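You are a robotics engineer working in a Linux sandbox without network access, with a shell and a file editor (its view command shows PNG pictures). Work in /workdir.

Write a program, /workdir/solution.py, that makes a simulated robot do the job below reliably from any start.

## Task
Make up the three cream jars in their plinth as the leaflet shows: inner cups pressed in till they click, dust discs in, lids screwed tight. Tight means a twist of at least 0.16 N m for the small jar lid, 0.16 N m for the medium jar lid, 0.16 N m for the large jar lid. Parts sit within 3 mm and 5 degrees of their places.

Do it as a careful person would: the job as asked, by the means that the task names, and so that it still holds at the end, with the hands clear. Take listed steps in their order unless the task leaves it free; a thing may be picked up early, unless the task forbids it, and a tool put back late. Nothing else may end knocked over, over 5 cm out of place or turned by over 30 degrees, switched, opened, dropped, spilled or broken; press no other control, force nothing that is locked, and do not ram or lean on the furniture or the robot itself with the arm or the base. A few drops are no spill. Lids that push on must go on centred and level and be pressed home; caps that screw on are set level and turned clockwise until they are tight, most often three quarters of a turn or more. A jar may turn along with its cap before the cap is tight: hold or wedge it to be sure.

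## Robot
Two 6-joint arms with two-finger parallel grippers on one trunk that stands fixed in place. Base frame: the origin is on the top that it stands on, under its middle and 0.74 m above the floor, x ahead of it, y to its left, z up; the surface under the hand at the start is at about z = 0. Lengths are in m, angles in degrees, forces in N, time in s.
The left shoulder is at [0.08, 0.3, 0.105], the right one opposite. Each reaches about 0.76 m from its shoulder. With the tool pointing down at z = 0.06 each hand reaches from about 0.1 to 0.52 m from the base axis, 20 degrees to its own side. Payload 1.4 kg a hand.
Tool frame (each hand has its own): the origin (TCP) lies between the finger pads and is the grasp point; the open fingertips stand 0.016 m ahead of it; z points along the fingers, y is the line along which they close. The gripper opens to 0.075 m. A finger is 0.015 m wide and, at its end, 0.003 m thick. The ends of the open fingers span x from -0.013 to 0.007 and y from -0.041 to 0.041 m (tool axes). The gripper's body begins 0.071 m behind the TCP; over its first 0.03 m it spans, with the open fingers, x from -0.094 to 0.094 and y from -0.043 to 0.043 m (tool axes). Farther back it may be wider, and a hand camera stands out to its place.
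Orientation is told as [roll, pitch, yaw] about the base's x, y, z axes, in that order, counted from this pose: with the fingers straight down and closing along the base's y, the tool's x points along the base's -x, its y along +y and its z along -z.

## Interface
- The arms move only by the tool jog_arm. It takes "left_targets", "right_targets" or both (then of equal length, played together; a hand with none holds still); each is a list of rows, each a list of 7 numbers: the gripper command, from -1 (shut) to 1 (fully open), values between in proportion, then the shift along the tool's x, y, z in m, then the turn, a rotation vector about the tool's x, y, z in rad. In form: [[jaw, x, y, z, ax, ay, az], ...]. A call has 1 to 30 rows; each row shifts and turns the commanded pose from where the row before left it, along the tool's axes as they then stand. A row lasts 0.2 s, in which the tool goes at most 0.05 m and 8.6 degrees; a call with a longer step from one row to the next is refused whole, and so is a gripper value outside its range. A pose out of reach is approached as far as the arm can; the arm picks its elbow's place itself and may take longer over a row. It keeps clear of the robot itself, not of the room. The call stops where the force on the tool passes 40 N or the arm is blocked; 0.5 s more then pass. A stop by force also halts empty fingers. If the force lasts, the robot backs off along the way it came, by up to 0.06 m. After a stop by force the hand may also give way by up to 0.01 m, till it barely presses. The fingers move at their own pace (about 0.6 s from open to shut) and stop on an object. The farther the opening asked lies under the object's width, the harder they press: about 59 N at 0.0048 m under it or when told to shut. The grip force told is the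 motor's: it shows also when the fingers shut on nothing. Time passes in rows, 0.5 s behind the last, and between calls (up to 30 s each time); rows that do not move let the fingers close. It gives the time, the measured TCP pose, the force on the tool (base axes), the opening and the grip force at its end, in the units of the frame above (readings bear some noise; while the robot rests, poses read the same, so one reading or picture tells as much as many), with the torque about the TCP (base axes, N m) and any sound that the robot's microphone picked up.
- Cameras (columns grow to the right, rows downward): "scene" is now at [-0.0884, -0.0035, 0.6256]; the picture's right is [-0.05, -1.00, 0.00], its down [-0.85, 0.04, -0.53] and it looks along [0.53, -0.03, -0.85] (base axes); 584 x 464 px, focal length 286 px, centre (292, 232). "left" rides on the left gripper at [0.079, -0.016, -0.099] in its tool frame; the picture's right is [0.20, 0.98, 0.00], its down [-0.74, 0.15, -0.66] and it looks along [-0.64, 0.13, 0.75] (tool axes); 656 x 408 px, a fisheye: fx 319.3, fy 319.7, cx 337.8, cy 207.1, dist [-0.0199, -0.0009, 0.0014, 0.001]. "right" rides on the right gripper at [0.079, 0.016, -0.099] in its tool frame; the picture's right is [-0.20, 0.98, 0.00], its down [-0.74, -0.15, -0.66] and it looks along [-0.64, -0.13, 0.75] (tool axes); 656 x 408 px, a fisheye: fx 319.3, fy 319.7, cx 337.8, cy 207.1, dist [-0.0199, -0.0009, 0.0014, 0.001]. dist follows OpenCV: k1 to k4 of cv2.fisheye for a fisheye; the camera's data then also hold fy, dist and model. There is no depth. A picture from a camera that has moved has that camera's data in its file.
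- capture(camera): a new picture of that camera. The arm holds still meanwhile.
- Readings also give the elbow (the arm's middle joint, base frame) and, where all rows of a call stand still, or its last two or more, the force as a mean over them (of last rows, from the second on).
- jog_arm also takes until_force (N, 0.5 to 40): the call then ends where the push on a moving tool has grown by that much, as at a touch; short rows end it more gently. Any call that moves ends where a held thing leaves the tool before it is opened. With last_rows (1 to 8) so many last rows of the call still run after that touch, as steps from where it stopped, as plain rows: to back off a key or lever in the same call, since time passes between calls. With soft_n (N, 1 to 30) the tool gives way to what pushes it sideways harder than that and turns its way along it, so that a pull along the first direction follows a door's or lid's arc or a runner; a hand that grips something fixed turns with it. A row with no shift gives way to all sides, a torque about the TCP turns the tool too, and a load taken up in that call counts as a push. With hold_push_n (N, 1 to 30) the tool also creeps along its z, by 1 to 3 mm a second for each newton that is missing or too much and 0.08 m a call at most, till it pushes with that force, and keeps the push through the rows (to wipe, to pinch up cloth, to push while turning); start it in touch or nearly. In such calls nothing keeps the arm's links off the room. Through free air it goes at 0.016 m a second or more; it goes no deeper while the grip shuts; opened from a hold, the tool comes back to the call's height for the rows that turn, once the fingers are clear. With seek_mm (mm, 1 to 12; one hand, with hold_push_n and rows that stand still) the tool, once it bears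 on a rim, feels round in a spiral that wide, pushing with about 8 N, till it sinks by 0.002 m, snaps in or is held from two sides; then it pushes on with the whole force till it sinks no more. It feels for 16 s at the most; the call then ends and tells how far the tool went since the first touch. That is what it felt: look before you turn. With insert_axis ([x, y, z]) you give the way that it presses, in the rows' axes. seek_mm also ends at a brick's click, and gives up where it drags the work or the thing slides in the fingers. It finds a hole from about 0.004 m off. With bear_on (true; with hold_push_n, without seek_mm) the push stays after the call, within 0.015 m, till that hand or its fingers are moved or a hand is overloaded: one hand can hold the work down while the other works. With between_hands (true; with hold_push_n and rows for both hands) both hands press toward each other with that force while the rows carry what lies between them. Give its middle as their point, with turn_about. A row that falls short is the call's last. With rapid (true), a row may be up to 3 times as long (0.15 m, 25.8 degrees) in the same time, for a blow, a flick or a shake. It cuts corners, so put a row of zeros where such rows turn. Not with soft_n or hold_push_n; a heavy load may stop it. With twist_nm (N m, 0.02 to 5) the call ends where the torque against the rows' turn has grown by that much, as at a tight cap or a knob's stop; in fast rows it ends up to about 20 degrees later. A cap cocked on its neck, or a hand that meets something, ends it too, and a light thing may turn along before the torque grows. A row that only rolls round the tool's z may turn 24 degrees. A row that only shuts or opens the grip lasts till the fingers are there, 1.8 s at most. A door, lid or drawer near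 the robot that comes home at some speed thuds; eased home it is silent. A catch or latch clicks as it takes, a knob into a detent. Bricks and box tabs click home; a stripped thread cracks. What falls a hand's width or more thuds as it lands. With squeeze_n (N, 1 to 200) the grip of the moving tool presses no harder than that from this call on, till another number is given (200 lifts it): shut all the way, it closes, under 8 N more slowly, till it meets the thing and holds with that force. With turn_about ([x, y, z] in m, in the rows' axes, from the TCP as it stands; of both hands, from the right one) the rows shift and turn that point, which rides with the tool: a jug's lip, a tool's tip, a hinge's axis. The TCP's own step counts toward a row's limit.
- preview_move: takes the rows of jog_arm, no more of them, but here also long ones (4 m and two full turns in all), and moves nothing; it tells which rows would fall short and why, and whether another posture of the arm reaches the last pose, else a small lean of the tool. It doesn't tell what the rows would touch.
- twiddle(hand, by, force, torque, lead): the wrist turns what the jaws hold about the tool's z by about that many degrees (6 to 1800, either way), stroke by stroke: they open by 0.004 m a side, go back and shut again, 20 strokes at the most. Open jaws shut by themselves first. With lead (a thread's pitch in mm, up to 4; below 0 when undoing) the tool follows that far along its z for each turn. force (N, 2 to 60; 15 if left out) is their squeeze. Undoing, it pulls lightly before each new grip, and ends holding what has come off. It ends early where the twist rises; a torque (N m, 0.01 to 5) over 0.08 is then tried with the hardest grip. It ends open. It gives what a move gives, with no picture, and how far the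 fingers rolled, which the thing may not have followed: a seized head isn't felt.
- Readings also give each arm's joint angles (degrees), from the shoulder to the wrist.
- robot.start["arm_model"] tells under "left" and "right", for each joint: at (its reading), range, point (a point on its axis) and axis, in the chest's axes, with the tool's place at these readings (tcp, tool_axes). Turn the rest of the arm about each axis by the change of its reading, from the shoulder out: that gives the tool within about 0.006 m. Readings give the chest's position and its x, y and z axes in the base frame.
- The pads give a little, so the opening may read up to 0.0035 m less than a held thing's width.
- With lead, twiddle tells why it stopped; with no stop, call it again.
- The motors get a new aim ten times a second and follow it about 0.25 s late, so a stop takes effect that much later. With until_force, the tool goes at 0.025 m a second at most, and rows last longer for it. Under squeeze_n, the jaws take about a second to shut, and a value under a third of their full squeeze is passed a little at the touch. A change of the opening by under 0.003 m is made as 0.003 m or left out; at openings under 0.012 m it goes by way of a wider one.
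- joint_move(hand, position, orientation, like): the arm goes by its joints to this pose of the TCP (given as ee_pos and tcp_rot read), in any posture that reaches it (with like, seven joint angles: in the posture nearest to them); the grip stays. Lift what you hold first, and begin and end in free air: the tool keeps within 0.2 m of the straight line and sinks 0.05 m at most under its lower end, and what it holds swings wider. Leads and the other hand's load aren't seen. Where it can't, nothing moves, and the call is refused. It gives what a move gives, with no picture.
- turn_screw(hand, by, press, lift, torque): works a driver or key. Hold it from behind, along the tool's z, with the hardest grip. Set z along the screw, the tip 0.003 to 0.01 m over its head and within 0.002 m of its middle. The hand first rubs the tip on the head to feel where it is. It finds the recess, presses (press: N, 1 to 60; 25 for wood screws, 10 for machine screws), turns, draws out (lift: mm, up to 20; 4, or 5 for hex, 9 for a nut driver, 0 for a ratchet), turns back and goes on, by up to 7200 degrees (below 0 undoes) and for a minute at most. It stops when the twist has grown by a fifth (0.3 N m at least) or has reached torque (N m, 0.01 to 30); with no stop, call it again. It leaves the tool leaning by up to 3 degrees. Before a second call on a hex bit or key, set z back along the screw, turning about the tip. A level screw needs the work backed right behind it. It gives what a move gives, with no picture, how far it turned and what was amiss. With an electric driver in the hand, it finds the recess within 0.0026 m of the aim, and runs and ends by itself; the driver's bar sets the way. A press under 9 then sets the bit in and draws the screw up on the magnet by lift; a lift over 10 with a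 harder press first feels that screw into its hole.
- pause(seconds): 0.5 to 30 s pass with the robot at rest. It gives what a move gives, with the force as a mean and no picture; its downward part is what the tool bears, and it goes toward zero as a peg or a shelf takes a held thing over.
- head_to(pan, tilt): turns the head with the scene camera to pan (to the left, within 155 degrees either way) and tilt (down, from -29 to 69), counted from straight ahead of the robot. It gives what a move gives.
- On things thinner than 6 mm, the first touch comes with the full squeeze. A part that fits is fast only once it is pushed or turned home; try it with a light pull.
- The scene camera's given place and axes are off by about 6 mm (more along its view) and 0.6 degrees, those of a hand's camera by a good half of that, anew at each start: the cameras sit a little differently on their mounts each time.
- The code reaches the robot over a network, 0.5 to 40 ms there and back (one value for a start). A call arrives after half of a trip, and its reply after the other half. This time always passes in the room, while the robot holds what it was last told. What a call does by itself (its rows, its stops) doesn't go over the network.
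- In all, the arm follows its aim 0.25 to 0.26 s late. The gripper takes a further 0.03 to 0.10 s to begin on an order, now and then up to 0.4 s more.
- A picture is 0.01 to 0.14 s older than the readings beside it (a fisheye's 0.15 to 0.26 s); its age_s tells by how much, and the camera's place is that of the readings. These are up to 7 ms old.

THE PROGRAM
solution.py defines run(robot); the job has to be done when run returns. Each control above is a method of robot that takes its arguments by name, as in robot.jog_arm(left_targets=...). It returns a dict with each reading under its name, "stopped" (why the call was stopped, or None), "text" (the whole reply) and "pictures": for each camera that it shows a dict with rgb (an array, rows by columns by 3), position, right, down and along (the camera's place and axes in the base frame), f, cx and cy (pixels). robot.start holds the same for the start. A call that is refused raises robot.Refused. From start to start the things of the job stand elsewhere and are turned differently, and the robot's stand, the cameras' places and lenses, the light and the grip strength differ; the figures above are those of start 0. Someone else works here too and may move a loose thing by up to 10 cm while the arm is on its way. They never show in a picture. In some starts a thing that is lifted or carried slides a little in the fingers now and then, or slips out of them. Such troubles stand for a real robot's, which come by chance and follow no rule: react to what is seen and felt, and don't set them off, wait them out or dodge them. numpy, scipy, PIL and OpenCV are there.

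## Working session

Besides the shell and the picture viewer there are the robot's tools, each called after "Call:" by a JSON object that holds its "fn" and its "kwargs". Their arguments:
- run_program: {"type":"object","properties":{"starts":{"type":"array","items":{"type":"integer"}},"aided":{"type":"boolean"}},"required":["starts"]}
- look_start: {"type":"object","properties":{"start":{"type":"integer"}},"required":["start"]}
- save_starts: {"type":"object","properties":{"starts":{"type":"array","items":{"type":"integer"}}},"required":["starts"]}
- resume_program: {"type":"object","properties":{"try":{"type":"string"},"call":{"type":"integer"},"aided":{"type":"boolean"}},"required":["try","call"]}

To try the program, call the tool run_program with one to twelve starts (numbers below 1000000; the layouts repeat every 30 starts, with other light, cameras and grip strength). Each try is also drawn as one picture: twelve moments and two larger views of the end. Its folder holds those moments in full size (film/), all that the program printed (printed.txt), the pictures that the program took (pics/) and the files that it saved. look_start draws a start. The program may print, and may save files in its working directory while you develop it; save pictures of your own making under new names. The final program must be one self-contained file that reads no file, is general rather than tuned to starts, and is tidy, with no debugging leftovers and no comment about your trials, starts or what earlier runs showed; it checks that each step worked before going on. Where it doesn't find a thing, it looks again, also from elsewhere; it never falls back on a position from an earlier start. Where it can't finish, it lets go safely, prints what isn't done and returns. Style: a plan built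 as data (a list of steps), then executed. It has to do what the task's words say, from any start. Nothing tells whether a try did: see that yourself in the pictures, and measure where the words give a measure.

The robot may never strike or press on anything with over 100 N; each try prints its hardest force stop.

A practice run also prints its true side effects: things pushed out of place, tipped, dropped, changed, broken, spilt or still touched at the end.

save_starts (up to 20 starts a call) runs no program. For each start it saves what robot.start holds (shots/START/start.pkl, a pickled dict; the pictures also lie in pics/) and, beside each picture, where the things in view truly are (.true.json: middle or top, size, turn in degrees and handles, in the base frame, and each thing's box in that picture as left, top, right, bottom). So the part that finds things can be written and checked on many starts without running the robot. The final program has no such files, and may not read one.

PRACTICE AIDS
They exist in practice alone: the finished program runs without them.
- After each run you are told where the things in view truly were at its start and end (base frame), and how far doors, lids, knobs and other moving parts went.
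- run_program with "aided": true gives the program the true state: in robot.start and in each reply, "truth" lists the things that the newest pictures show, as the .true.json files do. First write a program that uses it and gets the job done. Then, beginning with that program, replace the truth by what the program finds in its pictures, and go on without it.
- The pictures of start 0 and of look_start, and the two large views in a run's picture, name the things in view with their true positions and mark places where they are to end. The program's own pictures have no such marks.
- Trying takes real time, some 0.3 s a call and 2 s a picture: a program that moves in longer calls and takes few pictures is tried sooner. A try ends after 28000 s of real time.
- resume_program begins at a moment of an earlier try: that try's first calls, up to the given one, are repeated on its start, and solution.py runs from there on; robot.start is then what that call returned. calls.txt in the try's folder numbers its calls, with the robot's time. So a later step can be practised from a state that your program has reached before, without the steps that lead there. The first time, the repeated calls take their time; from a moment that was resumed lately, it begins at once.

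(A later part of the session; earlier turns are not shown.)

```bash
cd /workdir && wc -l src/*.py && cat src/a_math.py src/b_shapes.py
```

```text
   103 src/a_math.py
   269 src/b_shapes.py
   187 src/c_vision.py
   287 src/d_arm.py
   122 src/e_bench.py
   213 src/f_search.py
   255 src/g_moves.py
   213 src/h_grasps.py
   271 src/i_cell.py
   318 src/j_steps.py
  2238 total
"""Makes up three cream jars in their plinth, in the leaflet's order: jars, cups, discs, lids.

All places are told in a room frame that is tied to the plinth. Each arm is calibrated against the
plinth with its hand camera, and each part is found by fitting its edges to the pictures.
"""
import contextlib
import functools
import itertools
from dataclasses import dataclass

import cv2
import numpy as np
from scipy.optimize import least_squares, linear_sum_assignment
from scipy.spatial import ConvexHull

# ---------------------------------------------------------------- poses

DEG = np.pi / 180
X_AXIS, Y_AXIS, UP = np.eye(3)
TOOL_DOWN = np.diag([-1.0, 1.0, -1.0])


def rot(vector):
    return cv2.Rodrigues(np.asarray(vector, float))[0]


def rotvec(R):
    axis = np.array([R[2, 1] - R[1, 2], R[0, 2] - R[2, 0], R[1, 0] - R[0, 1]]) / 2
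    sine, cosine = np.linalg.norm(axis), (np.trace(R) - 1) / 2
    if sine < 1e-6:
        return axis if cosine > 0 else cv2.Rodrigues(np.array(R))[0].ravel()
    return axis / sine * np.arctan2(sine, cosine)


def pose(R=np.eye(3), p=(0, 0, 0)):
    M = np.eye(4)
    M[:3, :3], M[:3, 3] = R, p
    return M


def inverse(M):
    return pose(M[:3, :3].T, -M[:3, :3].T @ M[:3, 3])


def carry(M, points):
    return np.asarray(points) @ M[:3, :3].T + M[:3, 3]


def step_pose(step):
    """The pose of a shift and a rotation vector."""
    return pose(rot(step[3:]), step[:3])


def pose_step(M):
    return np.r_[M[:3, 3], rotvec(M[:3, :3])]


def shifted(M, shift):
    return pose(M[:3, :3], M[:3, 3] + shift)


def unit(v):
    v = np.asarray(v, float)
    return v / (np.linalg.norm(v, axis=-1, keepdims=True) + 1e-12)


def dot(a, b):
    return (a * b).sum(-1)


def angle(a, b):
    return np.arccos(np.clip(dot(unit(a), unit(b)), -1, 1))


def swing(a, b):
    """The least rotation that takes direction a to direction b."""
    return rot(unit(np.cross(a, b)) * angle(a, b))


def heading(yaw):
    return np.array([np.cos(yaw), np.sin(yaw), 0.0])


def wrap(value, period=2 * np.pi):
    return (value + period / 2) % period - period / 2


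def between(A, B, share):
    turn = rotvec(A[:3, :3].T @ B[:3, :3])
    return pose(A[:3, :3] @ rot(turn * share), A[:3, 3] + (B[:3, 3] - A[:3, 3]) * share)


def tilt(M):
    return angle(M[:3, 2], UP)


def bearing(v):
    return np.arctan2(v[1], v[0])


def turned(M, R, point):
    """A pose turned about a point."""
    return pose(R, point - R @ point) @ M
from a_math import *
# ---------------------------------------------------------------- shapes

# Colour keys: which of a picture's three channels rises on stepping onto a face across its edge.
LIGHT, PINK, GOLD = np.eye(3)
DARK, ANY, UNSEEN = -LIGHT, np.zeros(3), np.full(3, np.nan)
CHANNELS = np.array([[0.33, 0.34, 0.33], [1.0, -1.0, 0.0], [0.5, 0.25, -0.75]], np.float32)


class Ring:
    """A solid ring or cylinder about the z axis."""

    def __init__(self, inner, outer, low, high):
        self.inner, self.outer, self.low, self.high = inner, outer, low, high

    def cuts(self, points, eye, margin):
        """Whether the solid, grown by margin, stands between each point and the eye."""
        ray = eye - points
        rise = np.where(np.abs(ray[:, 2]) < 1e-9, 1e-9, ray[:, 2])
        ends = (np.array([[self.low - margin], [self.high + margin]]) - points[:, 2]) / rise
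        first, last = ends.min(0).clip(0, 1), ends.max(0).clip(0, 1)
        start, ray = points[:, :2], ray[:, :2]
        nearest = np.clip(-dot(start, ray) / (dot(ray, ray) + 1e-12), first, last)
        radius = [np.linalg.norm(start + t[:, None] * ray, axis=1) for t in (nearest, first, last)]
        return ((last > first) & (radius[0] < self.outer + margin)
                & (np.maximum(radius[1], radius[2]) > self.inner - margin))

    def gap(self, points):
        """About how far each point lies outside the solid."""
        radius, z = np.hypot(points[:, 0], points[:, 1]), points[:, 2]
        return np.max([radius - self.outer, z - self.high, self.low - z], axis=0)

    def corners(self):
        turn = np.arange(24) * 15 * DEG
        return np.array([[self.outer * np.cos(a), self.outer * np.sin(a), z]
                         for a in turn for z in (self.low, self.high)])


class Hull:
    """A convex solid."""

    def __init__(self, vertices):
        self.vertices = np.array(vertices, float)
        self.planes = np.unique(ConvexHull(self.vertices).equations.round(7), axis=0)

    def cuts(self, points, eye, margin):
        beyond = points @ self.planes[:, :3].T + self.planes[:, 3] - margin
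        rate = (eye - points) @ self.planes[:, :3].T
        rate = np.where(np.abs(rate) < 1e-12, 1e-12, rate)
        first = np.where(rate < 0, -beyond / rate, 0).max(1).clip(0, None)
        last = np.where(rate > 0, -beyond / rate, 1).min(1).clip(None, 1)
        return last > first

    def gap(self, points):
        return (points @ self.planes[:, :3].T + self.planes[:, 3]).max(1)

    def corners(self):
        return self.vertices


def box(xs, ys, zs):
    return Hull(list(itertools.product(xs, ys, zs)))


def block(half_x, half_y, low, high):
    return box((-half_x, half_x), (-half_y, half_y), (low, high))


def edge(points, tangents, face, other, outline, crease=UNSEEN, fillet=0.0):
    """Samples of an edge between two faces, as rows.

    outline is the colour key where just one of the faces shows, crease the key for stepping onto
    the first face where both show."""
    n = len(points)
    columns = [points, tangents, face, other, outline, crease]
    return np.hstack([np.broadcast_to(c, (n, 3)) for c in columns] + [np.full((n, 1), fillet)])


def line(a, b, face, other, outline, crease=UNSEEN, fillet=0.0, count=10):
    a, b = np.array(a, float), np.array(b, float)
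    share = (np.arange(count) + 0.7) / (count + 0.4)
    return edge(a + (b - a) * share[:, None], unit(b - a), face, other, outline, crease, fillet)


def circle(radius, z, face, wall, outline, crease=UNSEEN, count=56):
    """The edge between a flat face and a wall that looks outward (1) or inward (-1)."""
    turn = (np.arange(count) + 0.5) * 2 * np.pi / count
    radial = np.c_[np.cos(turn), np.sin(turn), np.zeros(count)]
    return edge(radial * radius + UP * z, np.cross(UP, radial), face, wall * radial, outline, crease)


def underside(radius, z):
    """A circle that counts only when it is seen from below."""
    rows = circle(radius, z, -UP, 1, LIGHT, LIGHT)
    rows[:, 9:12] = 0.05 * rows[:, 9:12] - UP
    return rows


def square(middle, half, face, wall, outline, crease=UNSEEN, fillet=0.0, counts=(10, 10)):
    """The same as circle, for a rectangle."""
    rows = []
    for (out, along), sign in itertools.product(((0, 1), (1, 0)), (1, -1)):
        normal, span = sign * np.eye(3)[out], np.eye(3)[along] * half[along]
        centre = np.array(middle) + normal * half[out]
        rows.append(line(centre - span, centre + span, face, wall * normal, outline, crease, fillet,
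                         counts[along]))
    return np.vstack(rows)


def posts(half, low, high, outline, crease=UNSEEN, fillet=0.0, count=8):
    """The four upright edges of a block."""
    return np.vstack([line((a * half[0], b * half[1], low), (a * half[0], b * half[1], high),
                           a * X_AXIS, b * Y_AXIS, outline, crease, fillet, count)
                      for a, b in itertools.product((1, -1), repeat=2)])


class Shape:
    """A thing's solids, its edges and its round walls (radius, low, high, colour key)."""

    def __init__(self, solids, edges, walls=()):
        self.solids, self.edges, self.walls = solids, np.vstack(edges), walls
        self.corners = np.vstack([solid.corners() for solid in solids])
        self.middle = (self.corners.min(0) + self.corners.max(0)) / 2
        self.extent = np.linalg.norm(self.corners - self.middle, axis=1).max()

    def gap(self, points):
        return np.min([solid.gap(points) for solid in self.solids], axis=0)

    def hides(self, points, eye, margin):
        return np.any([solid.cuts(points, eye, margin) for solid in self.solids], axis=0)

    def contour(self, eye):
        """Edge points, their outward directions, colour keys and visibility, as seen from eye."""
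        rows = [self.edges]
        for (radius, low, high, key), side in itertools.product(self.walls, (1, -1)):
            spread = np.arccos(min(1.0, radius / (np.hypot(*eye[:2]) + 1e-9)))
            radial = heading(np.arctan2(eye[1], eye[0]) + side * spread)
            toward = side * np.cross(radial, UP)
            rows.append(line(radius * radial + UP * low, radius * radial + UP * high,
                             radial + toward, radial - toward, key, count=8))
        rows = np.vstack(rows)
        points, tangents, face, other, outline, crease = np.split(rows[:, :18], 6, axis=1)
        sight = unit(eye - points)
        facing = np.c_[dot(face, sight), dot(other, sight)]
        both = facing.min(1) > 0
        outward = unit(np.cross(tangents, sight))
        outward *= np.sign(dot(outward, np.where(both[:, None], other - face, other + face)))[:, None]
        keys = np.where(both[:, None], crease, outline)
        points = points + outward * rows[:, 18:]
        seen = (facing.max(1) > 0.03) & ~np.isnan(keys[:, 0]) & ~self.hides(points, eye, -0.0003)
        return points, outward, np.nan_to_num(keys), seen


class Group:
    """Shapes at fixed places to one another, to be fitted as one."""

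    def __init__(self, members):
        self.members = members

    def contour(self, eye):
        contours = []
        for shape, place in self.members:
            points, outward, keys, seen = shape.contour(carry(inverse(place), eye))
            points = carry(place, points)
            for other, there in self.members:
                if other is not shape:
                    seen[seen] = ~other.hides(carry(inverse(there), points[seen]), carry(inverse(there), eye), 0.0005)
            contours.append((points, outward @ place[:3, :3].T, keys, seen))
        return [np.concatenate(column) for column in zip(*contours)]


def jar_shape(half, height):
    shoulder, neck, bore, fillet = height - 0.0088, half - 0.0037, half - 0.007, 0.0015
    core = (half - fillet, half - fillet)
    edges = [square((0, 0, shoulder - fillet), core, UP, 1, PINK, fillet=fillet),
             square((0, 0, fillet), core, -UP, 1, PINK, fillet=fillet),
             posts(core, fillet, shoulder - fillet, PINK, fillet=fillet),
             circle(neck, height, UP, 1, PINK), circle(bore, height, UP, -1, LIGHT, LIGHT)]
    solids = [block(half - fillet / 2, half - fillet / 2, fillet / 2, shoulder - fillet / 2),
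              Ring(bore, neck, shoulder - fillet, height)]
    return Shape(solids, edges)


def cup_shape(half, height):
    flange, body, bore, lip, foot = half - 0.0046, half - 0.0071, half - 0.009, 0.0015, 0.002
    edges = [circle(flange, height, UP, 1, ANY, ANY), circle(bore, height, UP, -1, LIGHT, LIGHT),
             circle(body, foot, -UP, 1, ANY, ANY)]
    solids = [Ring(bore, body, foot, height - lip), Ring(bore, flange, height - lip, height),
              Ring(0, bore, 0, foot)]
    return Shape(solids, edges, [(body, foot, height - lip, ANY)])


def disc_shape(half, height):
    radius, plug, deck, plate, tab = half - 0.00475, half - 0.0105, 0.0077, 0.0015, (0.00855, 0.00125)
    edges = [circle(radius, deck, UP, 1, LIGHT, LIGHT, count=72),
             square((0, 0, height), tab, UP, 1, ANY, ANY, counts=(8, 1)),
             square((0, 0, deck), tab, -UP, 1, ANY, counts=(8, 1)),
             posts(tab, deck, height, ANY, count=3),
             underside(radius, deck - plate), underside(plug, 0)]
    solids = [Ring(0, plug, 0, deck - plate), Ring(0, radius, deck - plate, deck), block(*tab, deck, height)]
    return Shape(solids, edges)


def lid_shape(half, height):
    bore, ceiling = half - 0.0035, height - 0.002
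    edges = [circle(half, height - 0.0003, UP, 1, GOLD, ANY), circle(half, 0, -UP, 1, GOLD - 0.4 * PINK, ANY),
             circle(bore, 0, -UP, -1, ANY, ANY), circle(bore, ceiling, -UP, -1, UNSEEN, ANY, count=28)]
    solids = [Ring(bore, half, 0, height), Ring(0, half, ceiling, height)]
    return Shape(solids, edges, [(half, 0, height, GOLD)])


# A finger's sections from its tip back: z, near x, far x, inner and outer y beyond the half opening.
FINGER = np.array([[15.5, 6.8, -5.0, 0.15, 2.75], [-11.3, 6.8, -28.2, 0.9, 7.5], [-44, 7, -58, 3.1, 21.1]]) / 1000
TIP = FINGER[0, 0]
BITE = 0.006         # how far behind the tips the fingers bear on a part


@functools.cache
def hand_shape(opening):
    solids, edges = [box((-0.09, 0.012), (-0.06, 0.06), (-0.1, -0.066))], []
    for side in (1, -1):
        rings = np.array([[(x, side * (opening / 2 + y), z)
                           for x, y in ((close, inner), (close, outer), (far, outer), (far, inner))]
                          for z, close, far, inner, outer in FINGER])
        solids.append(Hull(np.vstack([rings[2], rings[2] + (0, side * 0.003, -0.025)])))
        for level, (end, root) in enumerate(zip(rings, rings[1:])):
            across, along = end + root - np.roll(end + root, 1, 0), end - root + np.roll(end - root, 1, 0)
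            faces = side * unit(np.cross(across, along))
            solids.append(Hull(np.vstack([end, root])))
            edges += [line(end[k], root[k], faces[k], faces[(k + 1) % 4], DARK, count=12) for k in (0, 1, 3)]
            if level == 0:
                edges += [line(end[k - 1], end[k], UP, faces[k], DARK, count=3) for k in (0, 1)]
    return Shape(solids, edges)


# The plinth's frame lies in the middle of its top.
PLINTH_HALF, PLINTH_TOP, POCKET_DEPTH = (0.044, 0.128), 0.032, 0.0092
POCKETS = [(0.005, 0.084, 0.0217), (0.005, 0.008, 0.0257), (0.005, -0.076, 0.0297)]
BOARD_HALF, BOARD_TOP, BOARD_SHIFT = (0.14, 0.335), 0.008, 0.002


def plinth_shape():
    """A floor's edge is hollow, so its key is the other way round."""
    wide, long = PLINTH_HALF
    edges = [square((0, 0, 0), PLINTH_HALF, UP, 1, DARK, LIGHT, counts=(10, 30))]
    spans, done = [], long
    for x, y, half in POCKETS:
        edges += [square((x, y, 0), (half, half), UP, -1, DARK, LIGHT),
                  square((x, y, -POCKET_DEPTH), (half, half), UP, -1, UNSEEN, DARK)]
        spans += [((-wide, wide), (y + half, done)), ((-wide, x - half), (y - half, y + half)),
                  ((x + half, wide), (y - half, y + half))]
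        done = y - half
    spans.append(((-wide, wide), (-long, done)))
    heights = (BOARD_TOP - PLINTH_TOP, 0)
    return Shape([box(xs, ys, heights) for xs, ys in spans], edges)


def leaflet_shape(half, margin):
    """The leaflet leans back from the middle of its foot."""
    back, high = 0.153, 0.265
    face = unit([-high, 0, back])
    edges = [line((back, -half, high), (back, half, high), face, X_AXIS, LIGHT, count=24)]
    edges += [line((0, y, 0), (back, y, high), face, X_AXIS + y * Y_AXIS / 20, LIGHT, count=20) for y in (-half, half)]
    section = ((-margin, 0), (back - margin, high + margin), (back + 0.04, high + margin), (back + 0.04, 0))
    return Shape([Hull([(x, side * (half + margin), z) for x, z in section for side in (1, -1)])], edges)


PLINTH = plinth_shape()
LEAFLET_HALF, LEAFLET_NEAR = 0.21, (0.168, 0.03, 0)      # about where it stands from the board's middle
```

```bash
cd /workdir && cat src/c_vision.py
```

```text
from b_shapes import *
# ---------------------------------------------------------------- pictures and edge fitting

EDGE_BIAS = 0.25     # pixels by which an edge is seen toward its bright side
GOLD_BIAS = 0.4      # pixels by which a gold thing looks smaller than it is
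EDGE_NOISE = 0.7     # pixels; generous, since neighbouring samples err alike
PAD = 64


def camera_pose(data):
    left, _, right = np.linalg.svd(np.array([data["right"], data["down"], data["along"]]).T)
    return pose(left @ right, data["position"])


class Lens:
    def __init__(self, data):
        self.focal = np.array([data["f"], data.get("fy", data["f"])])
        self.centre = np.array([data["cx"], data["cy"]])
        self.dist = data.get("dist")
        self.size = np.array(data["rgb"].shape[1::-1])

    def project(self, points):
        if self.dist is None:
            return points[..., :2] / np.maximum(points[..., 2:], 1e-6) * self.focal + self.centre
        off = np.linalg.norm(points[..., :2], axis=-1, keepdims=True) + 1e-12
        theta = np.arctan2(off, points[..., 2:])
        bent = theta * np.polyval([*self.dist[::-1], 1], theta ** 2)
        return points[..., :2] / off * bent * self.focal + self.centre

    def covers(self, pixels, margin=4):
        inside = ((pixels > margin) & (pixels < self.size - 1 - margin)).all(-1)
        if self.dist is None:
            return inside
        return inside & (np.linalg.norm((pixels - self.centre) / self.focal, axis=-1) < 0.98)


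@dataclass
class Fit:
    pose: np.ndarray      # in the room
    info: np.ndarray      # inverse covariance of a step in the thing's own axes, by its edges alone
    support: float        # share of the edges in view that the picture bears out
    view: float           # share of the edges facing the camera that are in view
    count: int            # edge samples borne out
    breadth: float = 0.0  # the support across the way that the fewest of these edges run

    @property
    def evidence(self):
        """Edge samples borne out, less a share of those that are not."""
        return self.count * (1 - 0.6 * (1 - self.support) / max(self.support, 0.01))


def shares(pixels):
    """How much of a contour's length each of its samples stands for."""
    apart = ((pixels[:, None] - pixels) ** 2).sum(2)
    lengths = 1 / np.exp(-apart / (0.004 * apart.max() + 1e-9)).sum(1)
    return lengths / lengths.sum()


class Picture(Lens):
    """A picture with its camera's pose in the room and the things known to stand in the way."""

    def __init__(self, data, camera, blockers=()):
        super().__init__(data)
        self.camera, self.blockers = camera, list(blockers)
        self.rgb = np.float32(data["rgb"])
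        self.channels = self.rgb @ CHANNELS.T
        grain = self.channels - cv2.blur(self.channels, (3, 3))
        self.faint = 1.5 + 2.0 * np.median(np.abs(grain[::3, ::3]), axis=(0, 1))
        self.slopes = {}

    def pixels(self, points):
        return self.project(carry(inverse(self.camera), points))

    def hidden(self, points, blockers=(), margin=0.0012):
        found = np.zeros(len(points), bool)
        rays = unit(points - self.camera[:3, 3])
        for shape, place in [*self.blockers, *blockers]:
            toward = carry(place, shape.middle) - self.camera[:3, 3]
            close = toward @ toward - (rays @ toward) ** 2 < (shape.extent + margin) ** 2
            if close.any():
                back = inverse(place)
                found[close] |= shape.hides(carry(back, points[close]), carry(back, self.camera[:3, 3]), margin)
        return found

    def edges(self, shape, place, blockers=()):
        """A shape's edge samples in view: points, pixels, normals, keys, and their share of all."""
        points, outward, keys, seen = shape.contour(carry(inverse(place), self.camera[:3, 3]))
        points, outward, keys = points[seen], outward[seen], keys[seen]
        there = carry(place, points)
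        pixels = self.pixels(there)
        tangents = np.cross(outward @ place[:3, :3].T, there - self.camera[:3, 3])
        along = unit(self.pixels(there + 1e-3 * tangents) - pixels)
        normals = np.c_[-along[:, 1], along[:, 0]]
        normals *= np.sign(dot(normals, self.pixels(carry(place, points + 1e-4 * outward)) - pixels))[:, None]
        keep = self.covers(pixels) & ~self.hidden(there, blockers)
        return points[keep], pixels[keep], normals[keep], keys[keep], keep.sum() / max(len(keep), 1)

    def measure(self, pixels, normals, keys, reach):
        """How far along each normal the likeliest edge lies, and how clear it is (0 to 1)."""
        steps = np.arange(-reach - 1.5, reach + 1.6, 0.5)
        across = pixels[:, None] + steps[None, :, None] * normals[:, None]
        along = np.c_[-normals[:, 1], normals[:, 0]][:, None]
        left, centre, right = (cv2.remap(self.channels, np.float32(across + k * along), None, cv2.INTER_LINEAR,
                                         borderMode=cv2.BORDER_REPLICATE) / self.faint for k in (-1.2, 0, 1.2))
        profile, steps = (left + centre + right) / 3, steps[1:-1]
        rise, skew = profile[:, :-2] - profile[:, 2:], (left - right)[:, 1:-1] / 2.4
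        keyed = np.abs(keys).sum(1, keepdims=True) > 0
        strength = np.where(keyed, dot(rise, keys[:, None]).clip(0), np.linalg.norm(rise * [1, 0.5, 0.5], axis=2))
        peaks = np.zeros_like(strength)
        middle = strength[:, 2:-2]
        peaks[:, 2:-2] = middle * ((middle >= strength[:, 1:-3]) & (middle >= strength[:, 3:-1]))
        best = np.argmax(peaks / (peaks + 4) * np.exp(-0.5 * (steps / reach) ** 2), 1).clip(2, len(steps) - 3)
        rows, beside = np.arange(len(best)), np.arange(-2, 3)
        weights = (strength[rows[:, None], best[:, None] + beside] - 0.4 * strength[rows, best, None]).clip(1e-9)
        offsets = steps[best] + 0.5 * (weights @ beside) / weights.sum(1)
        offsets += EDGE_BIAS * np.tanh(rise[rows, best, 0] / 3) + GOLD_BIAS * (keys @ GOLD)
        askew = np.linalg.norm(skew[rows, best] * np.where(keyed, np.abs(keys), [1, 0.5, 0.5]), axis=1)
        peak = peaks[rows, best]
        return offsets, ((peak - 0.7) / 1.5).clip(0, 1) * (1.5 - 2 * askew / (peak + 1e-9)).clip(0, 1)

    def fit(self, shape, place, prior, blockers=(), reaches=(4, 3, 2, 1.5)):
        """Moves a shape onto its edges. prior(pose) gives misfits in standard deviations."""
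        for reach in reaches:
            points, pixels, normals, keys, view = self.edges(shape, place, blockers)
            if len(points) < 8:
                return Fit(place, np.zeros((6, 6)), 0.0, view, 0)
            offsets, clear = self.measure(pixels, normals, keys, reach)
            moved = self.pixels(carry(place, points + 1e-5 * np.eye(3)[:, None]))
            pull = dot(moved - pixels, normals).T / 1e-5
            slope = np.c_[pull, np.cross(points, pull)]
            misfit = prior(place)
            bias = np.stack([prior(place @ step_pose(1e-5 * e)) - misfit for e in np.eye(6)], 1) / 1e-5
            step = np.zeros(6)
            for width in (reach, reach / 2, reach / 3, reach / 3):
                weights = clear / (1 + ((offsets - slope @ step) / width) ** 2) / EDGE_NOISE ** 2
                info = slope.T @ (weights[:, None] * slope)
                step = np.linalg.solve(info + bias.T @ bias + np.eye(6),
                                       slope.T @ (weights * offsets) - bias.T @ misfit)
            place = place @ step_pose(step)
            borne = clear * np.exp(-0.5 * ((offsets - slope @ step) / 0.7) ** 2)
        lengths = borne * shares(pixels)
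        breadth = np.linalg.eigvalsh(normals.T @ (lengths[:, None] * normals))[0]
        return Fit(place, info, float(lengths.sum()), view, int(borne.sum()), float(breadth))

    def slope(self, blur):
        if blur not in self.slopes:
            soft = cv2.GaussianBlur(self.channels, (0, 0), blur) * blur / self.faint
            planes = [np.pad(np.gradient(soft, axis=a), ((PAD, PAD), (PAD, PAD), (0, 0))) for a in (1, 0)]
            self.slopes[blur] = [np.ascontiguousarray(p.transpose(2, 0, 1), np.float32) for p in planes]
        return self.slopes[blur]

    def search(self, shape, places, reach, blockers=(), keep=3):
        """Slides each guess across the picture by up to reach (m); gives the best few poses."""
        found = []
        for place in places:
            _, pixels, normals, keys, _ = self.edges(shape, place, blockers)
            if len(pixels) < 8:
                continue
            sight = place[:3, 3] - self.camera[:3, 3]
            span = int(min(PAD - 2, reach * self.focal[0] / np.linalg.norm(sight) + 1))
            stride = 1 if span < 10 else 2
            slope_x, slope_y = self.slope(0.8 * stride)
            shifts = np.mgrid[-span:span + 1:stride, -span:span + 1:stride].reshape(2, -1).T
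            column, row = (np.round(pixels).astype(int) + PAD).T
            index = np.ravel_multi_index((np.abs(keys).argmax(1), row, column), slope_x.shape)
            index = index[:, None] + shifts @ [1, slope_x.shape[2]]
            x, y, nx, ny = slope_x.take(index), slope_y.take(index), *np.float32(normals.T[:, :, None])
            sign = np.float32(keys.sum(1, keepdims=True))
            rise = -(x * nx + y * ny)
            rise = (np.where(sign == 0, np.abs(rise), rise * sign) - np.abs(x * ny - y * nx)).clip(0)
            scores = (rise / (rise + 1.5)).sum(0) / (len(pixels) + 10)
            side = unit(np.cross(sight, self.camera[:3, 1]))
            ways = np.array([side, unit(np.cross(sight, side))])
            rates = (self.pixels(place[:3, 3] + 1e-4 * ways) - self.pixels(place[:3, 3])) / 1e-4
            found.append((scores.max(), shifted(place, np.linalg.solve(rates.T, shifts[scores.argmax()]) @ ways)))
        return [place for _, place in sorted(found, key=lambda item: -item[0])[:keep]]

    def find(self, shape, places, reach, prior, blockers=(), keep=3):
        fits = [self.fit(shape, place, prior(place), blockers)
                for place in self.search(shape, places, reach, blockers, keep)]
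        return max(fits, key=lambda fit: fit.evidence, default=Fit(places[0], np.zeros((6, 6)), 0.0, 0.0, 0))


def near(place, shift, turn):
    """A prior: about this pose, within shift (m) and turn (rad) along its own axes."""
    back, spread = inverse(place), np.r_[np.broadcast_to(shift, 3), np.broadcast_to(turn, 3)]
    return lambda other: pose_step(back @ other) / spread
```

```bash
cd /workdir && cat src/d_arm.py src/e_bench.py
```

```text
from c_vision import *
# ---------------------------------------------------------------- the arm's chain and its errors

JOINTS = [0, 1, 3, 4, 5, 6]
# Errors of an arm: its base (shift, turn), its joints' zeros, its camera's mount (shift, turn).
ERROR_MEAN = np.r_[0.003, 0, -0.003, 0, -0.9 * DEG, 0, np.zeros(12)]
ERROR_SPREAD = np.r_[0.012, 0.01, 0.005, np.array([0.5, 0.5, 1, 0.7, 0.7, 0.7, 2.5, 2, 2.5]) * DEG,
                     [0.004] * 3, [0.25 * DEG] * 3]
VIEW_SPREAD = np.r_[[0.0005] * 3, [0.13 * DEG] * 3]
CALIBRATION_VIEWS, MOST_VIEWS = 8, 24
# The robot keeps balls round its hand (x, y, z, radius, and how they follow the fingers) off columns
# on its stand (x, y, top, radius). Both are given for the left arm.
NARROW = 0.02
GUARDS = np.array([[95, -19, -90, 19, 0], [-19, 0, -80, 58, 0], [-13, 0, -26, 45, 500], [-13, 0, -26, 45, -500],
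                   [-57, 0, -83, 57, 400], [-57, 0, -83, 57, -400]]) / 1000
COLUMNS = np.array([[60, 300, 113, 50], [68, 225, 48, 20], [-3, 0, 54, 36], [-45, 0, 600, 12],
                    [68, -225, 48, 20], [60, -300, 400, 55]]) / 1000


class Chain:
    """The arm's joints as the motors read them, and where the tool then truly is."""

    def __init__(self, start, side):
        model, chest = start["arm_model"][side], np.array(start["chest position"])
        axes = unit(np.array(model["axis"])[JOINTS])
        # In both arms, the first and the last joint are counted counter-clockwise from above.
        self.signs = np.array([np.sign(axes[0, 2]), 1, 1, 1, 1, np.sign(axes[5, 2])])
        self.points, self.axes = np.array(model["point"])[JOINTS] + chest, axes * self.signs[:, None]
        self.home = np.radians(model["at"])[JOINTS] * self.signs
        self.limits = np.sort(np.radians(model["range"])[JOINTS] * self.signs[:, None])
        self.limits[2, 0] = 30 * DEG       # a straighter elbow is hard to steer
        left, _, right = np.linalg.svd(np.array(model["tool_axes"]).T)
        self.tool = pose(left @ right, model["tcp"] + chest)
        self.told_mount = inverse(self.read(self.home)) @ camera_pose(start["pictures"][side])
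        self.mirror = np.array([1, np.sign(self.points[0, 1]), 1])
        self.errors = ERROR_MEAN.copy()
        self.views, self.finger_views = [], []

    def links(self, joints):
        M, points, axes = np.eye(4), [], []
        for point, axis, turn in zip(self.points, self.axes, joints - self.home):
            points.append(carry(M, point))
            axes.append(M[:3, :3] @ axis)
            R = rot(axis * turn)
            M = M @ pose(R, point - R @ point)
        return M @ self.tool, np.array(points), np.array(axes)

    def read(self, joints):
        return self.links(joints)[0]

    def true(self, joints, errors=None):
        errors = self.errors if errors is None else errors
        return step_pose(errors[:6]) @ self.read(joints + errors[6:12])

    def mount(self, errors=None):
        return step_pose((self.errors if errors is None else errors)[12:]) @ self.told_mount

    def solve(self, goal, joints):
        """The joints that read as this pose, or None."""
        for _ in range(14):
            M, points, axes = self.links(joints)
            miss = np.r_[goal[:3, 3] - M[:3, 3], 0.2 * rotvec(goal[:3, :3] @ M[:3, :3].T)]
            if np.linalg.norm(miss) < 2e-5:
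                return joints
            slope = np.vstack([np.cross(axes, M[:3, 3] - points).T, 0.2 * axes.T])
            step = np.linalg.solve(slope.T @ slope + 1e-6 * np.eye(6), slope.T @ miss)
            joints = joints + step * min(1, 0.5 / np.abs(step).max())
        return None

    def reach(self, goal):
        """The joints that truly bring the tool to this pose, whatever their limits, or None."""
        out = carry(goal @ inverse(self.tool), self.points[3]) - self.points[0]
        shoulder, elbow = (np.interp(np.hypot(*out[:2]), (0.12, 0.36, 0.47), angles) * DEG
                           for angles in ((-32, 21, 45), (140, 90, 55)))
        lean = np.arcsin(np.clip(goal[:3, 2] @ heading(bearing(out)), -1, 1))
        roll = wrap(np.arctan2(-goal[0, 1], goal[1, 1]) - bearing(out))
        guess = np.array([bearing(out), shoulder, elbow, np.pi - shoulder - elbow - lean, np.pi / 2, roll])
        if abs(roll) > 145 * DEG:
            return None
        joints = self.solve(inverse(step_pose(self.errors[:6])) @ goal, guess)
        return None if joints is None else joints - self.errors[6:12]

    def room(self, joints, opening=NARROW):
        """How far the joints are from their limits, or about how far from bringing the hand to a column."""
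        if joints is None:
            return -np.inf
        balls = GUARDS[:, :3] + np.outer(GUARDS[:, 4], Y_AXIS) * max(0, opening - NARROW)
        apart = carry(self.read(joints), balls * self.mirror)[:, None] * self.mirror - COLUMNS[:, :3]
        gaps = np.linalg.norm(apart.clip((-1, -1, 0), None), axis=2) - GUARDS[:, 3:4] - COLUMNS[:, 3]
        return min(*(joints - self.limits[:, 0]), *(self.limits[:, 1] - joints), gaps.min() / 0.2)

    def learn_fingers(self, seen, info):
        """Takes in a view of the fingers: the tool's pose as seen from the camera."""
        spread = np.linalg.inv(info + np.eye(6)) + np.diag(VIEW_SPREAD ** 2) / 4
        self.finger_views.append((inverse(seen), np.linalg.cholesky(np.linalg.inv(spread)).T))
        self.adjust()

    def learn_plinth(self, joints, seen, info, plinth):
        """Takes in a view of the plinth: its pose as seen from the camera at these joints."""
        spread = np.linalg.inv(info + np.eye(6)) + np.diag(VIEW_SPREAD ** 2)
        self.views.append((joints, inverse(seen), np.linalg.cholesky(np.linalg.inv(spread)).T, plinth))
        if len(self.views) > MOST_VIEWS:
            apart = [min(np.linalg.norm(a[0] - b[0]) for b in self.views if b is not a) for a in self.views]
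            self.views.pop(int(np.argmin(apart)))
        self.adjust()

    def adjust(self):
        def misfit(errors):
            mount = self.mount(errors)
            rows = [weight @ pose_step(back @ inverse(self.true(joints, errors) @ mount) @ plinth)
                    for joints, back, weight, plinth in self.views]
            rows += [weight @ pose_step(back @ inverse(mount)) for back, weight in self.finger_views]
            return np.concatenate(rows + [(errors - ERROR_MEAN) / ERROR_SPREAD])

        self.errors = least_squares(misfit, self.errors, x_scale=ERROR_SPREAD, loss="soft_l1", f_scale=2,
                                    max_nfev=6 if len(self.views) < 10 else 3).x


# ---------------------------------------------------------------- moving an arm

OPEN = 0.075
PLAY = 0.13 * DEG           # backlash of the first joint, to either side
ROW_SHIFT, ROW_TURN = 0.035, 8 * DEG
JOINT_MARGIN = 1.5 * DEG


class Trouble(Exception):
    """A step did not go as it should."""


class Arm:
    """One arm. Its poses are the tool's true ones, in the room."""

    def __init__(self, robot, side):
        self.robot, self.side, self.sign = robot, side, 1 if side == "left" else -1
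        self.chain = Chain(robot.start, side)
        self.base = self.chain.points[0] * (1, 1, 0)
        self.trim = np.eye(4)        # what the last look found amiss with the calibration here
        self.jaw, self.play, self.joints = OPEN, np.zeros(6), self.chain.home
        self.held, self.grip = None, None       # the part in the fingers and its pose in the tool's frame
        self.span = 0.0                         # its width between them
        self.snaps = 0
        self.take(robot.start)

    def take(self, reply):
        roll, pitch, yaw = np.radians(reply[f"{self.side}_tcp_rot"])
        self.read = pose(rot(UP * yaw) @ rot(Y_AXIS * pitch) @ rot(X_AXIS * roll) @ TOOL_DOWN,
                         reply[f"{self.side}_ee_pos"])
        rounded = np.radians(reply[f"{self.side}_joint angles"])[JOINTS] * self.chain.signs
        joints = self.chain.solve(self.read, rounded)
        joints = rounded if joints is None else joints
        self.play[0] = np.clip(self.play[0] - (joints[0] - self.joints[0]), -PLAY, PLAY)
        self.joints = joints
        self.short = f"{self.side} hand out of reach" in reply["text"]
        self.opening = reply[f"{self.side}_gripper_width"]
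        self.snaps += any(told.startswith("heard") and "snap" in told for told in reply["text"].splitlines())
        return reply

    @property
    def tool(self):
        return self.trim @ self.chain.true(self.joints + self.play)

    def joints_for(self, goal):
        return self.chain.reach(inverse(self.trim) @ goal)

    def reaches(self, goal, margin=JOINT_MARGIN):
        return self.chain.room(self.joints_for(goal)) > margin

    def azimuth(self, point):
        return bearing(point - self.base)

    def leaned(self, goal, pivot=None, most=44 * DEG, margin=JOINT_MARGIN):
        """The pose, leaning outward about a point as far as the arm needs to reach it, or None."""
        across = np.cross(heading(self.azimuth(goal[:3, 3])), UP)
        for lean in np.r_[0:6 * DEG:DEG, 6 * DEG:44 * DEG:2 * DEG]:
            other = turned(goal, rot(across * lean), goal[:3, 3] if pivot is None else pivot)
            if lean <= most and self.reaches(other, margin):
                return other
        return None

    def targets(self, steps):
        return {f"{self.side}_targets": [[2 * self.jaw / OPEN - 1, *map(float, step)] for step in steps]}

    def allows(self, goal):
        """Asks the robot whether it would let the tool get to a pose."""
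        reads = [self.read, *map(self.chain.read, np.linspace(self.joints, self.joints_for(goal), 7)[1:])]
        reply = self.robot.preview_move(**self.targets(pose_step(inverse(a) @ b) for a, b in zip(reads, reads[1:])))
        return "6" not in str(reply.get(f"{self.side} hand would fall short", "")).split("(")[0]

    def jog(self, steps, **options):
        """Plays steps of the tool in its own axes, and gives the last reply."""
        for first in range(0, len(steps), 30):
            reply = self.take(self.robot.jog_arm(**self.targets(steps[first:first + 30]), **options))
            if self.held and "left the tool" in (reply["stopped"] or ""):
                self.lose()
            if reply["stopped"] or self.short:
                break
        return reply

    def take_posture(self, joints):
        """Goes to a posture joint by joint, which frees an arm that is stuck at its joints' ends."""
        read = self.chain.read(joints)
        R = read[:3, :3] @ TOOL_DOWN
        angles = np.degrees([np.arctan2(R[2, 1], R[2, 2]), -np.arcsin(R[2, 0]), bearing(R[:, 0])])
        like = np.insert(np.degrees(joints * self.chain.signs), 2, 0)
        self.take(self.robot.joint_move(hand=self.side, position=read[:3, 3].tolist(), orientation=angles.tolist(),
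                                        like=like.tolist()))

    def lose(self):
        """Notes where the held part left the fingers."""
        part, self.held = self.held, None
        part.trace = carry(self.tool @ self.grip, part.shape.middle)
        self.spread(self.span + 0.012)
        raise Trouble("it slipped out of the fingers")

    def check_hold(self):
        if self.opening < max(0.0012, self.span - 0.012):
            self.lose()

    def masks(self, eye, point):
        """Whether the arm stands between an eye and a point."""
        joints = self.chain.links(self.joints)[1]
        bones = np.vstack([np.linspace(a, b, 8) for a, b in zip([self.base, *joints], joints)])
        return np.linalg.norm(np.cross(bones - eye, unit(point - eye)), axis=1).min() < 0.04

    def follow(self, reads, pace=1.0, **options):
        """Goes through poses as the motors read them."""
        steps = []
        for A, B in zip([self.read, *reads], reads):
            step = pose_step(inverse(A) @ B)
            count = int(max(np.linalg.norm(step[:3]) / ROW_SHIFT, np.linalg.norm(step[3:]) / ROW_TURN) / pace) + 1
            marks = [between(A, B, k / count) for k in range(count + 1)]
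            steps += [pose_step(inverse(a) @ b) for a, b in zip(marks, marks[1:])]
        return self.jog(steps, **options)

    def glide(self, goal, pace=1.0, **options):
        """Goes straight to a pose near by."""
        joints = self.joints_for(goal)
        if joints is None:
            return self.follow([self.read @ inverse(self.tool) @ goal], pace, **options)
        return self.follow([self.chain.read(joints - self.play)], pace, **options)

    def miss(self, goal, point=(0, 0, 0)):
        """By how much a point of the tool, and the tool's bearing, fall short of a goal."""
        tool = self.tool
        return carry(goal, point) - carry(tool, point), np.linalg.norm(rotvec(goal[:3, :3] @ tool[:3, :3].T))

    def settle(self, goal, within, point=(0, 0, 0), height=0.0015, tries=8):
        """Creeps up on a pose against the joints' friction; tells whether it got there."""
        for attempt in range(tries + 1):
            shift, turn = self.miss(goal, point)
            if np.hypot(*shift[:2]) < within and abs(shift[2]) < height and turn < 0.9 * DEG:
                return True
            if attempt == tries or self.glide(goal)["stopped"]:
                return False

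    def draw(self, goal):
        """Goes to a pose near by, and keeps on till the soft joints have followed."""
        way = unit(self.miss(goal)[0])
        for _ in range(4):
            if self.glide(goal, 0.5)["stopped"] or self.short or self.miss(goal)[0] @ way < 0.003:
                break

    def feel_to(self, goal, point, force):
        """Goes gently to a pose near by, and tells whether it got there without meeting anything."""
        touches = 0
        for _ in range(6):
            touches += bool(self.glide(goal, 0.3, until_force=force)["stopped"])
            if touches > 1 or np.linalg.norm(self.miss(goal, point)[0]) < 0.004:
                break
        return np.linalg.norm(self.miss(goal, point)[0]) < 0.006

    def ease(self):
        """Takes off the push that the soft joints keep from a press."""
        self.still(12, hold_push_n=1)

    def still(self, rows, **options):
        return self.jog(np.zeros((rows, 6)), **options)

    def spread(self, opening):
        self.jaw = float(np.clip(opening, 0, OPEN))
        self.still(2)

    def shut(self, squeeze):
        self.jaw = 0.0
        if self.still(6, squeeze_n=squeeze)[f"{self.side}_finger_force"] < 0.6 * squeeze:
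            self.still(4)
from d_arm import *
# ---------------------------------------------------------------- the parts and the bench

SIZES = {"small": 0.021, "medium": 0.025, "large": 0.029}      # half the width of a jar
HEIGHTS = {"jar": (0.038, 0.043, 0.046), "cup": (0.0345, 0.0395, 0.0425), "disc": (0.016,) * 3, "lid": (0.025,) * 3}
SHAPES = {"jar": jar_shape, "cup": cup_shape, "disc": disc_shape, "lid": lid_shape}
NAMES = {"jar": "outer jar", "cup": "inner cup", "disc": "dust disc", "lid": "jar lid"}


class Part:
    """A part's frame lies in the middle of its bottom."""

    def __init__(self, kind, size):
        self.kind, self.size, self.name = kind, size, f"{list(SIZES)[size]} {NAMES[kind]}"
        self.half, self.height = list(SIZES.values())[size], HEIGHTS[kind][size]
        self.shape = SHAPES[kind](self.half, self.height)
        self.period = {"jar": 90 * DEG, "disc": 180 * DEG}.get(kind)
        self.width = {"jar": 2 * self.half, "cup": 2 * self.half - 0.01, "disc": 0.0025, "lid": 2 * self.half}[kind]
        self.tips = self.height - {"jar": 0.022 + size / 1000, "cup": 0.008, "disc": 0.0068, "lid": 0.016}[kind]
        self.squeeze = {"jar": 25, "cup": 10, "disc": 15, "lid": 35}[kind]
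        self.colour = {"jar": PINK, "lid": GOLD}.get(kind, LIGHT).argmax()
        self.pose = None
        self.sure = False        # seen by a hand camera at that pose
        self.trace = None        # where it left a hand, till it has been looked for there
        self.home = False        # put in its place
        self.clicked = False
        self.presses = []        # the yaws at which a hand has pressed on it
        self.sweeps = 0

    @property
    def middle(self):
        return carry(self.pose, self.shape.middle)


def obstacle(*solids):
    return Shape(list(solids), [np.zeros((0, 19))])


MAST = obstacle(Ring(0, 0.055, 0, 0.03), Ring(0, 0.035, 0, 0.6))
# In the board's frame: other people's things lie to its left, and a wall stands to its right.
SURROUNDS = obstacle(
    Hull([(x, y, z) for front, side, z in ((0.012, 0.378, 0), (0.012, 0.378, 0.04), (0.06, 0.45, 0.12))
          for x in (front, 0.3) for y in (side, 0.7)]),
    box((-0.6, 0.4), (-0.8, -0.67), (0, 0.5)))


@functools.cache
def hand_points(opening):
    """Points on the outside of the hand."""
    levels = np.r_[TIP:-0.015:-0.005, -0.02:-0.07:-0.008]
    sections = np.array([np.interp(-levels, -FINGER[:, 0], column) for column in FINGER.T]).T
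    fingers = [(x, side * (opening / 2 + y), z) for z, (_, close, far, inner, outer) in zip(levels, sections)
               for x in np.linspace(close, far, 4) for y in (inner, outer) for side in (1, -1)]
    body = itertools.product(np.linspace(-0.094, 0.098, 9), np.linspace(-0.045, 0.045, 5), (-0.071, -0.12))
    wrist = [0.055 * heading(turn * DEG) + (-0.044, 0, z) for turn in range(0, 360, 45) for z in (-0.17, -0.22)]
    return np.array([*fingers, *body, *wrist])


class Bench:
    """What is known of where things are."""

    def __init__(self):
        self.plinth = self.board = None
        self.leaflet = None      # its shape and its pose
        self.parts = {(kind, size): Part(kind, size) for kind in SHAPES for size in range(3)}

    def loose(self):
        return [part for part in self.parts.values() if not part.home]

    def stack(self, part):
        """The parts of the same jar."""
        return [self.parts[kind, part.size] for kind in SHAPES]

    def placed(self, but=()):
        return [(part.shape, part.pose) for part in self.parts.values() if part.pose is not None and part not in but]

    def things(self, but=()):
        return self.placed(but) + [(PLINTH, self.plinth)]

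    def lay_out(self, plinth):
        """Starts from the plinth's place. The leaflet is taken to be wide until it has been seen."""
        self.plinth, self.board = plinth, plinth @ pose(p=(BOARD_SHIFT, 0, -PLINTH_TOP))
        self.leaflet = leaflet_shape(LEAFLET_HALF + 0.08, 0.015), self.board @ pose(p=LEAFLET_NEAR)

    def move_plinth(self, place):
        for part in self.parts.values():
            if part.home:
                part.pose = place @ inverse(self.plinth) @ part.pose
        self.plinth = place

    def on_plinth(self, points, margin=0.0):
        return (np.abs(carry(inverse(self.plinth), points)[..., :2]) - PLINTH_HALF).max(-1) < margin

    def on_table(self, points):
        return (points[..., 0] > -0.06) & (np.abs(carry(inverse(self.board), points)[..., 1]) < 0.64)

    def off_board(self, points):
        """How far points lie outside the board's edge, along each of its axes."""
        return np.abs(carry(inverse(self.board), points)[..., :2]) - BOARD_HALF

    def ground(self, points, margin=0.0):
        return np.where(self.off_board(points).max(-1) < margin, BOARD_TOP, 0.0)

    def clearance(self, points, but=()):
        """The least gap between these points and anything but the ground."""
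        gaps = [0.05]
        for shape, place in [*self.things(but), self.leaflet, (SURROUNDS, self.board), (MAST, np.eye(4))]:
            close = np.linalg.norm(points - carry(place, shape.middle), axis=1) < shape.extent + 0.03
            if close.any():
                gaps.append(shape.gap(carry(inverse(place), points[close])).min())
        return min(gaps)

    def headroom(self, points):
        return (points[:, 2] - self.ground(points, 0.002)).min()

    def seat(self, part):
        """Where a part is to end."""
        jar = self.parts["jar", part.size]
        if part is jar:
            return self.plinth @ pose(p=(*POCKETS[part.size][:2], -POCKET_DEPTH))
        rise = {"cup": 0.0015 - part.height, "disc": 0.0015 - 0.0062, "lid": -0.0085}[part.kind]
        return jar.pose @ pose(p=UP * (jar.height + rise))
```

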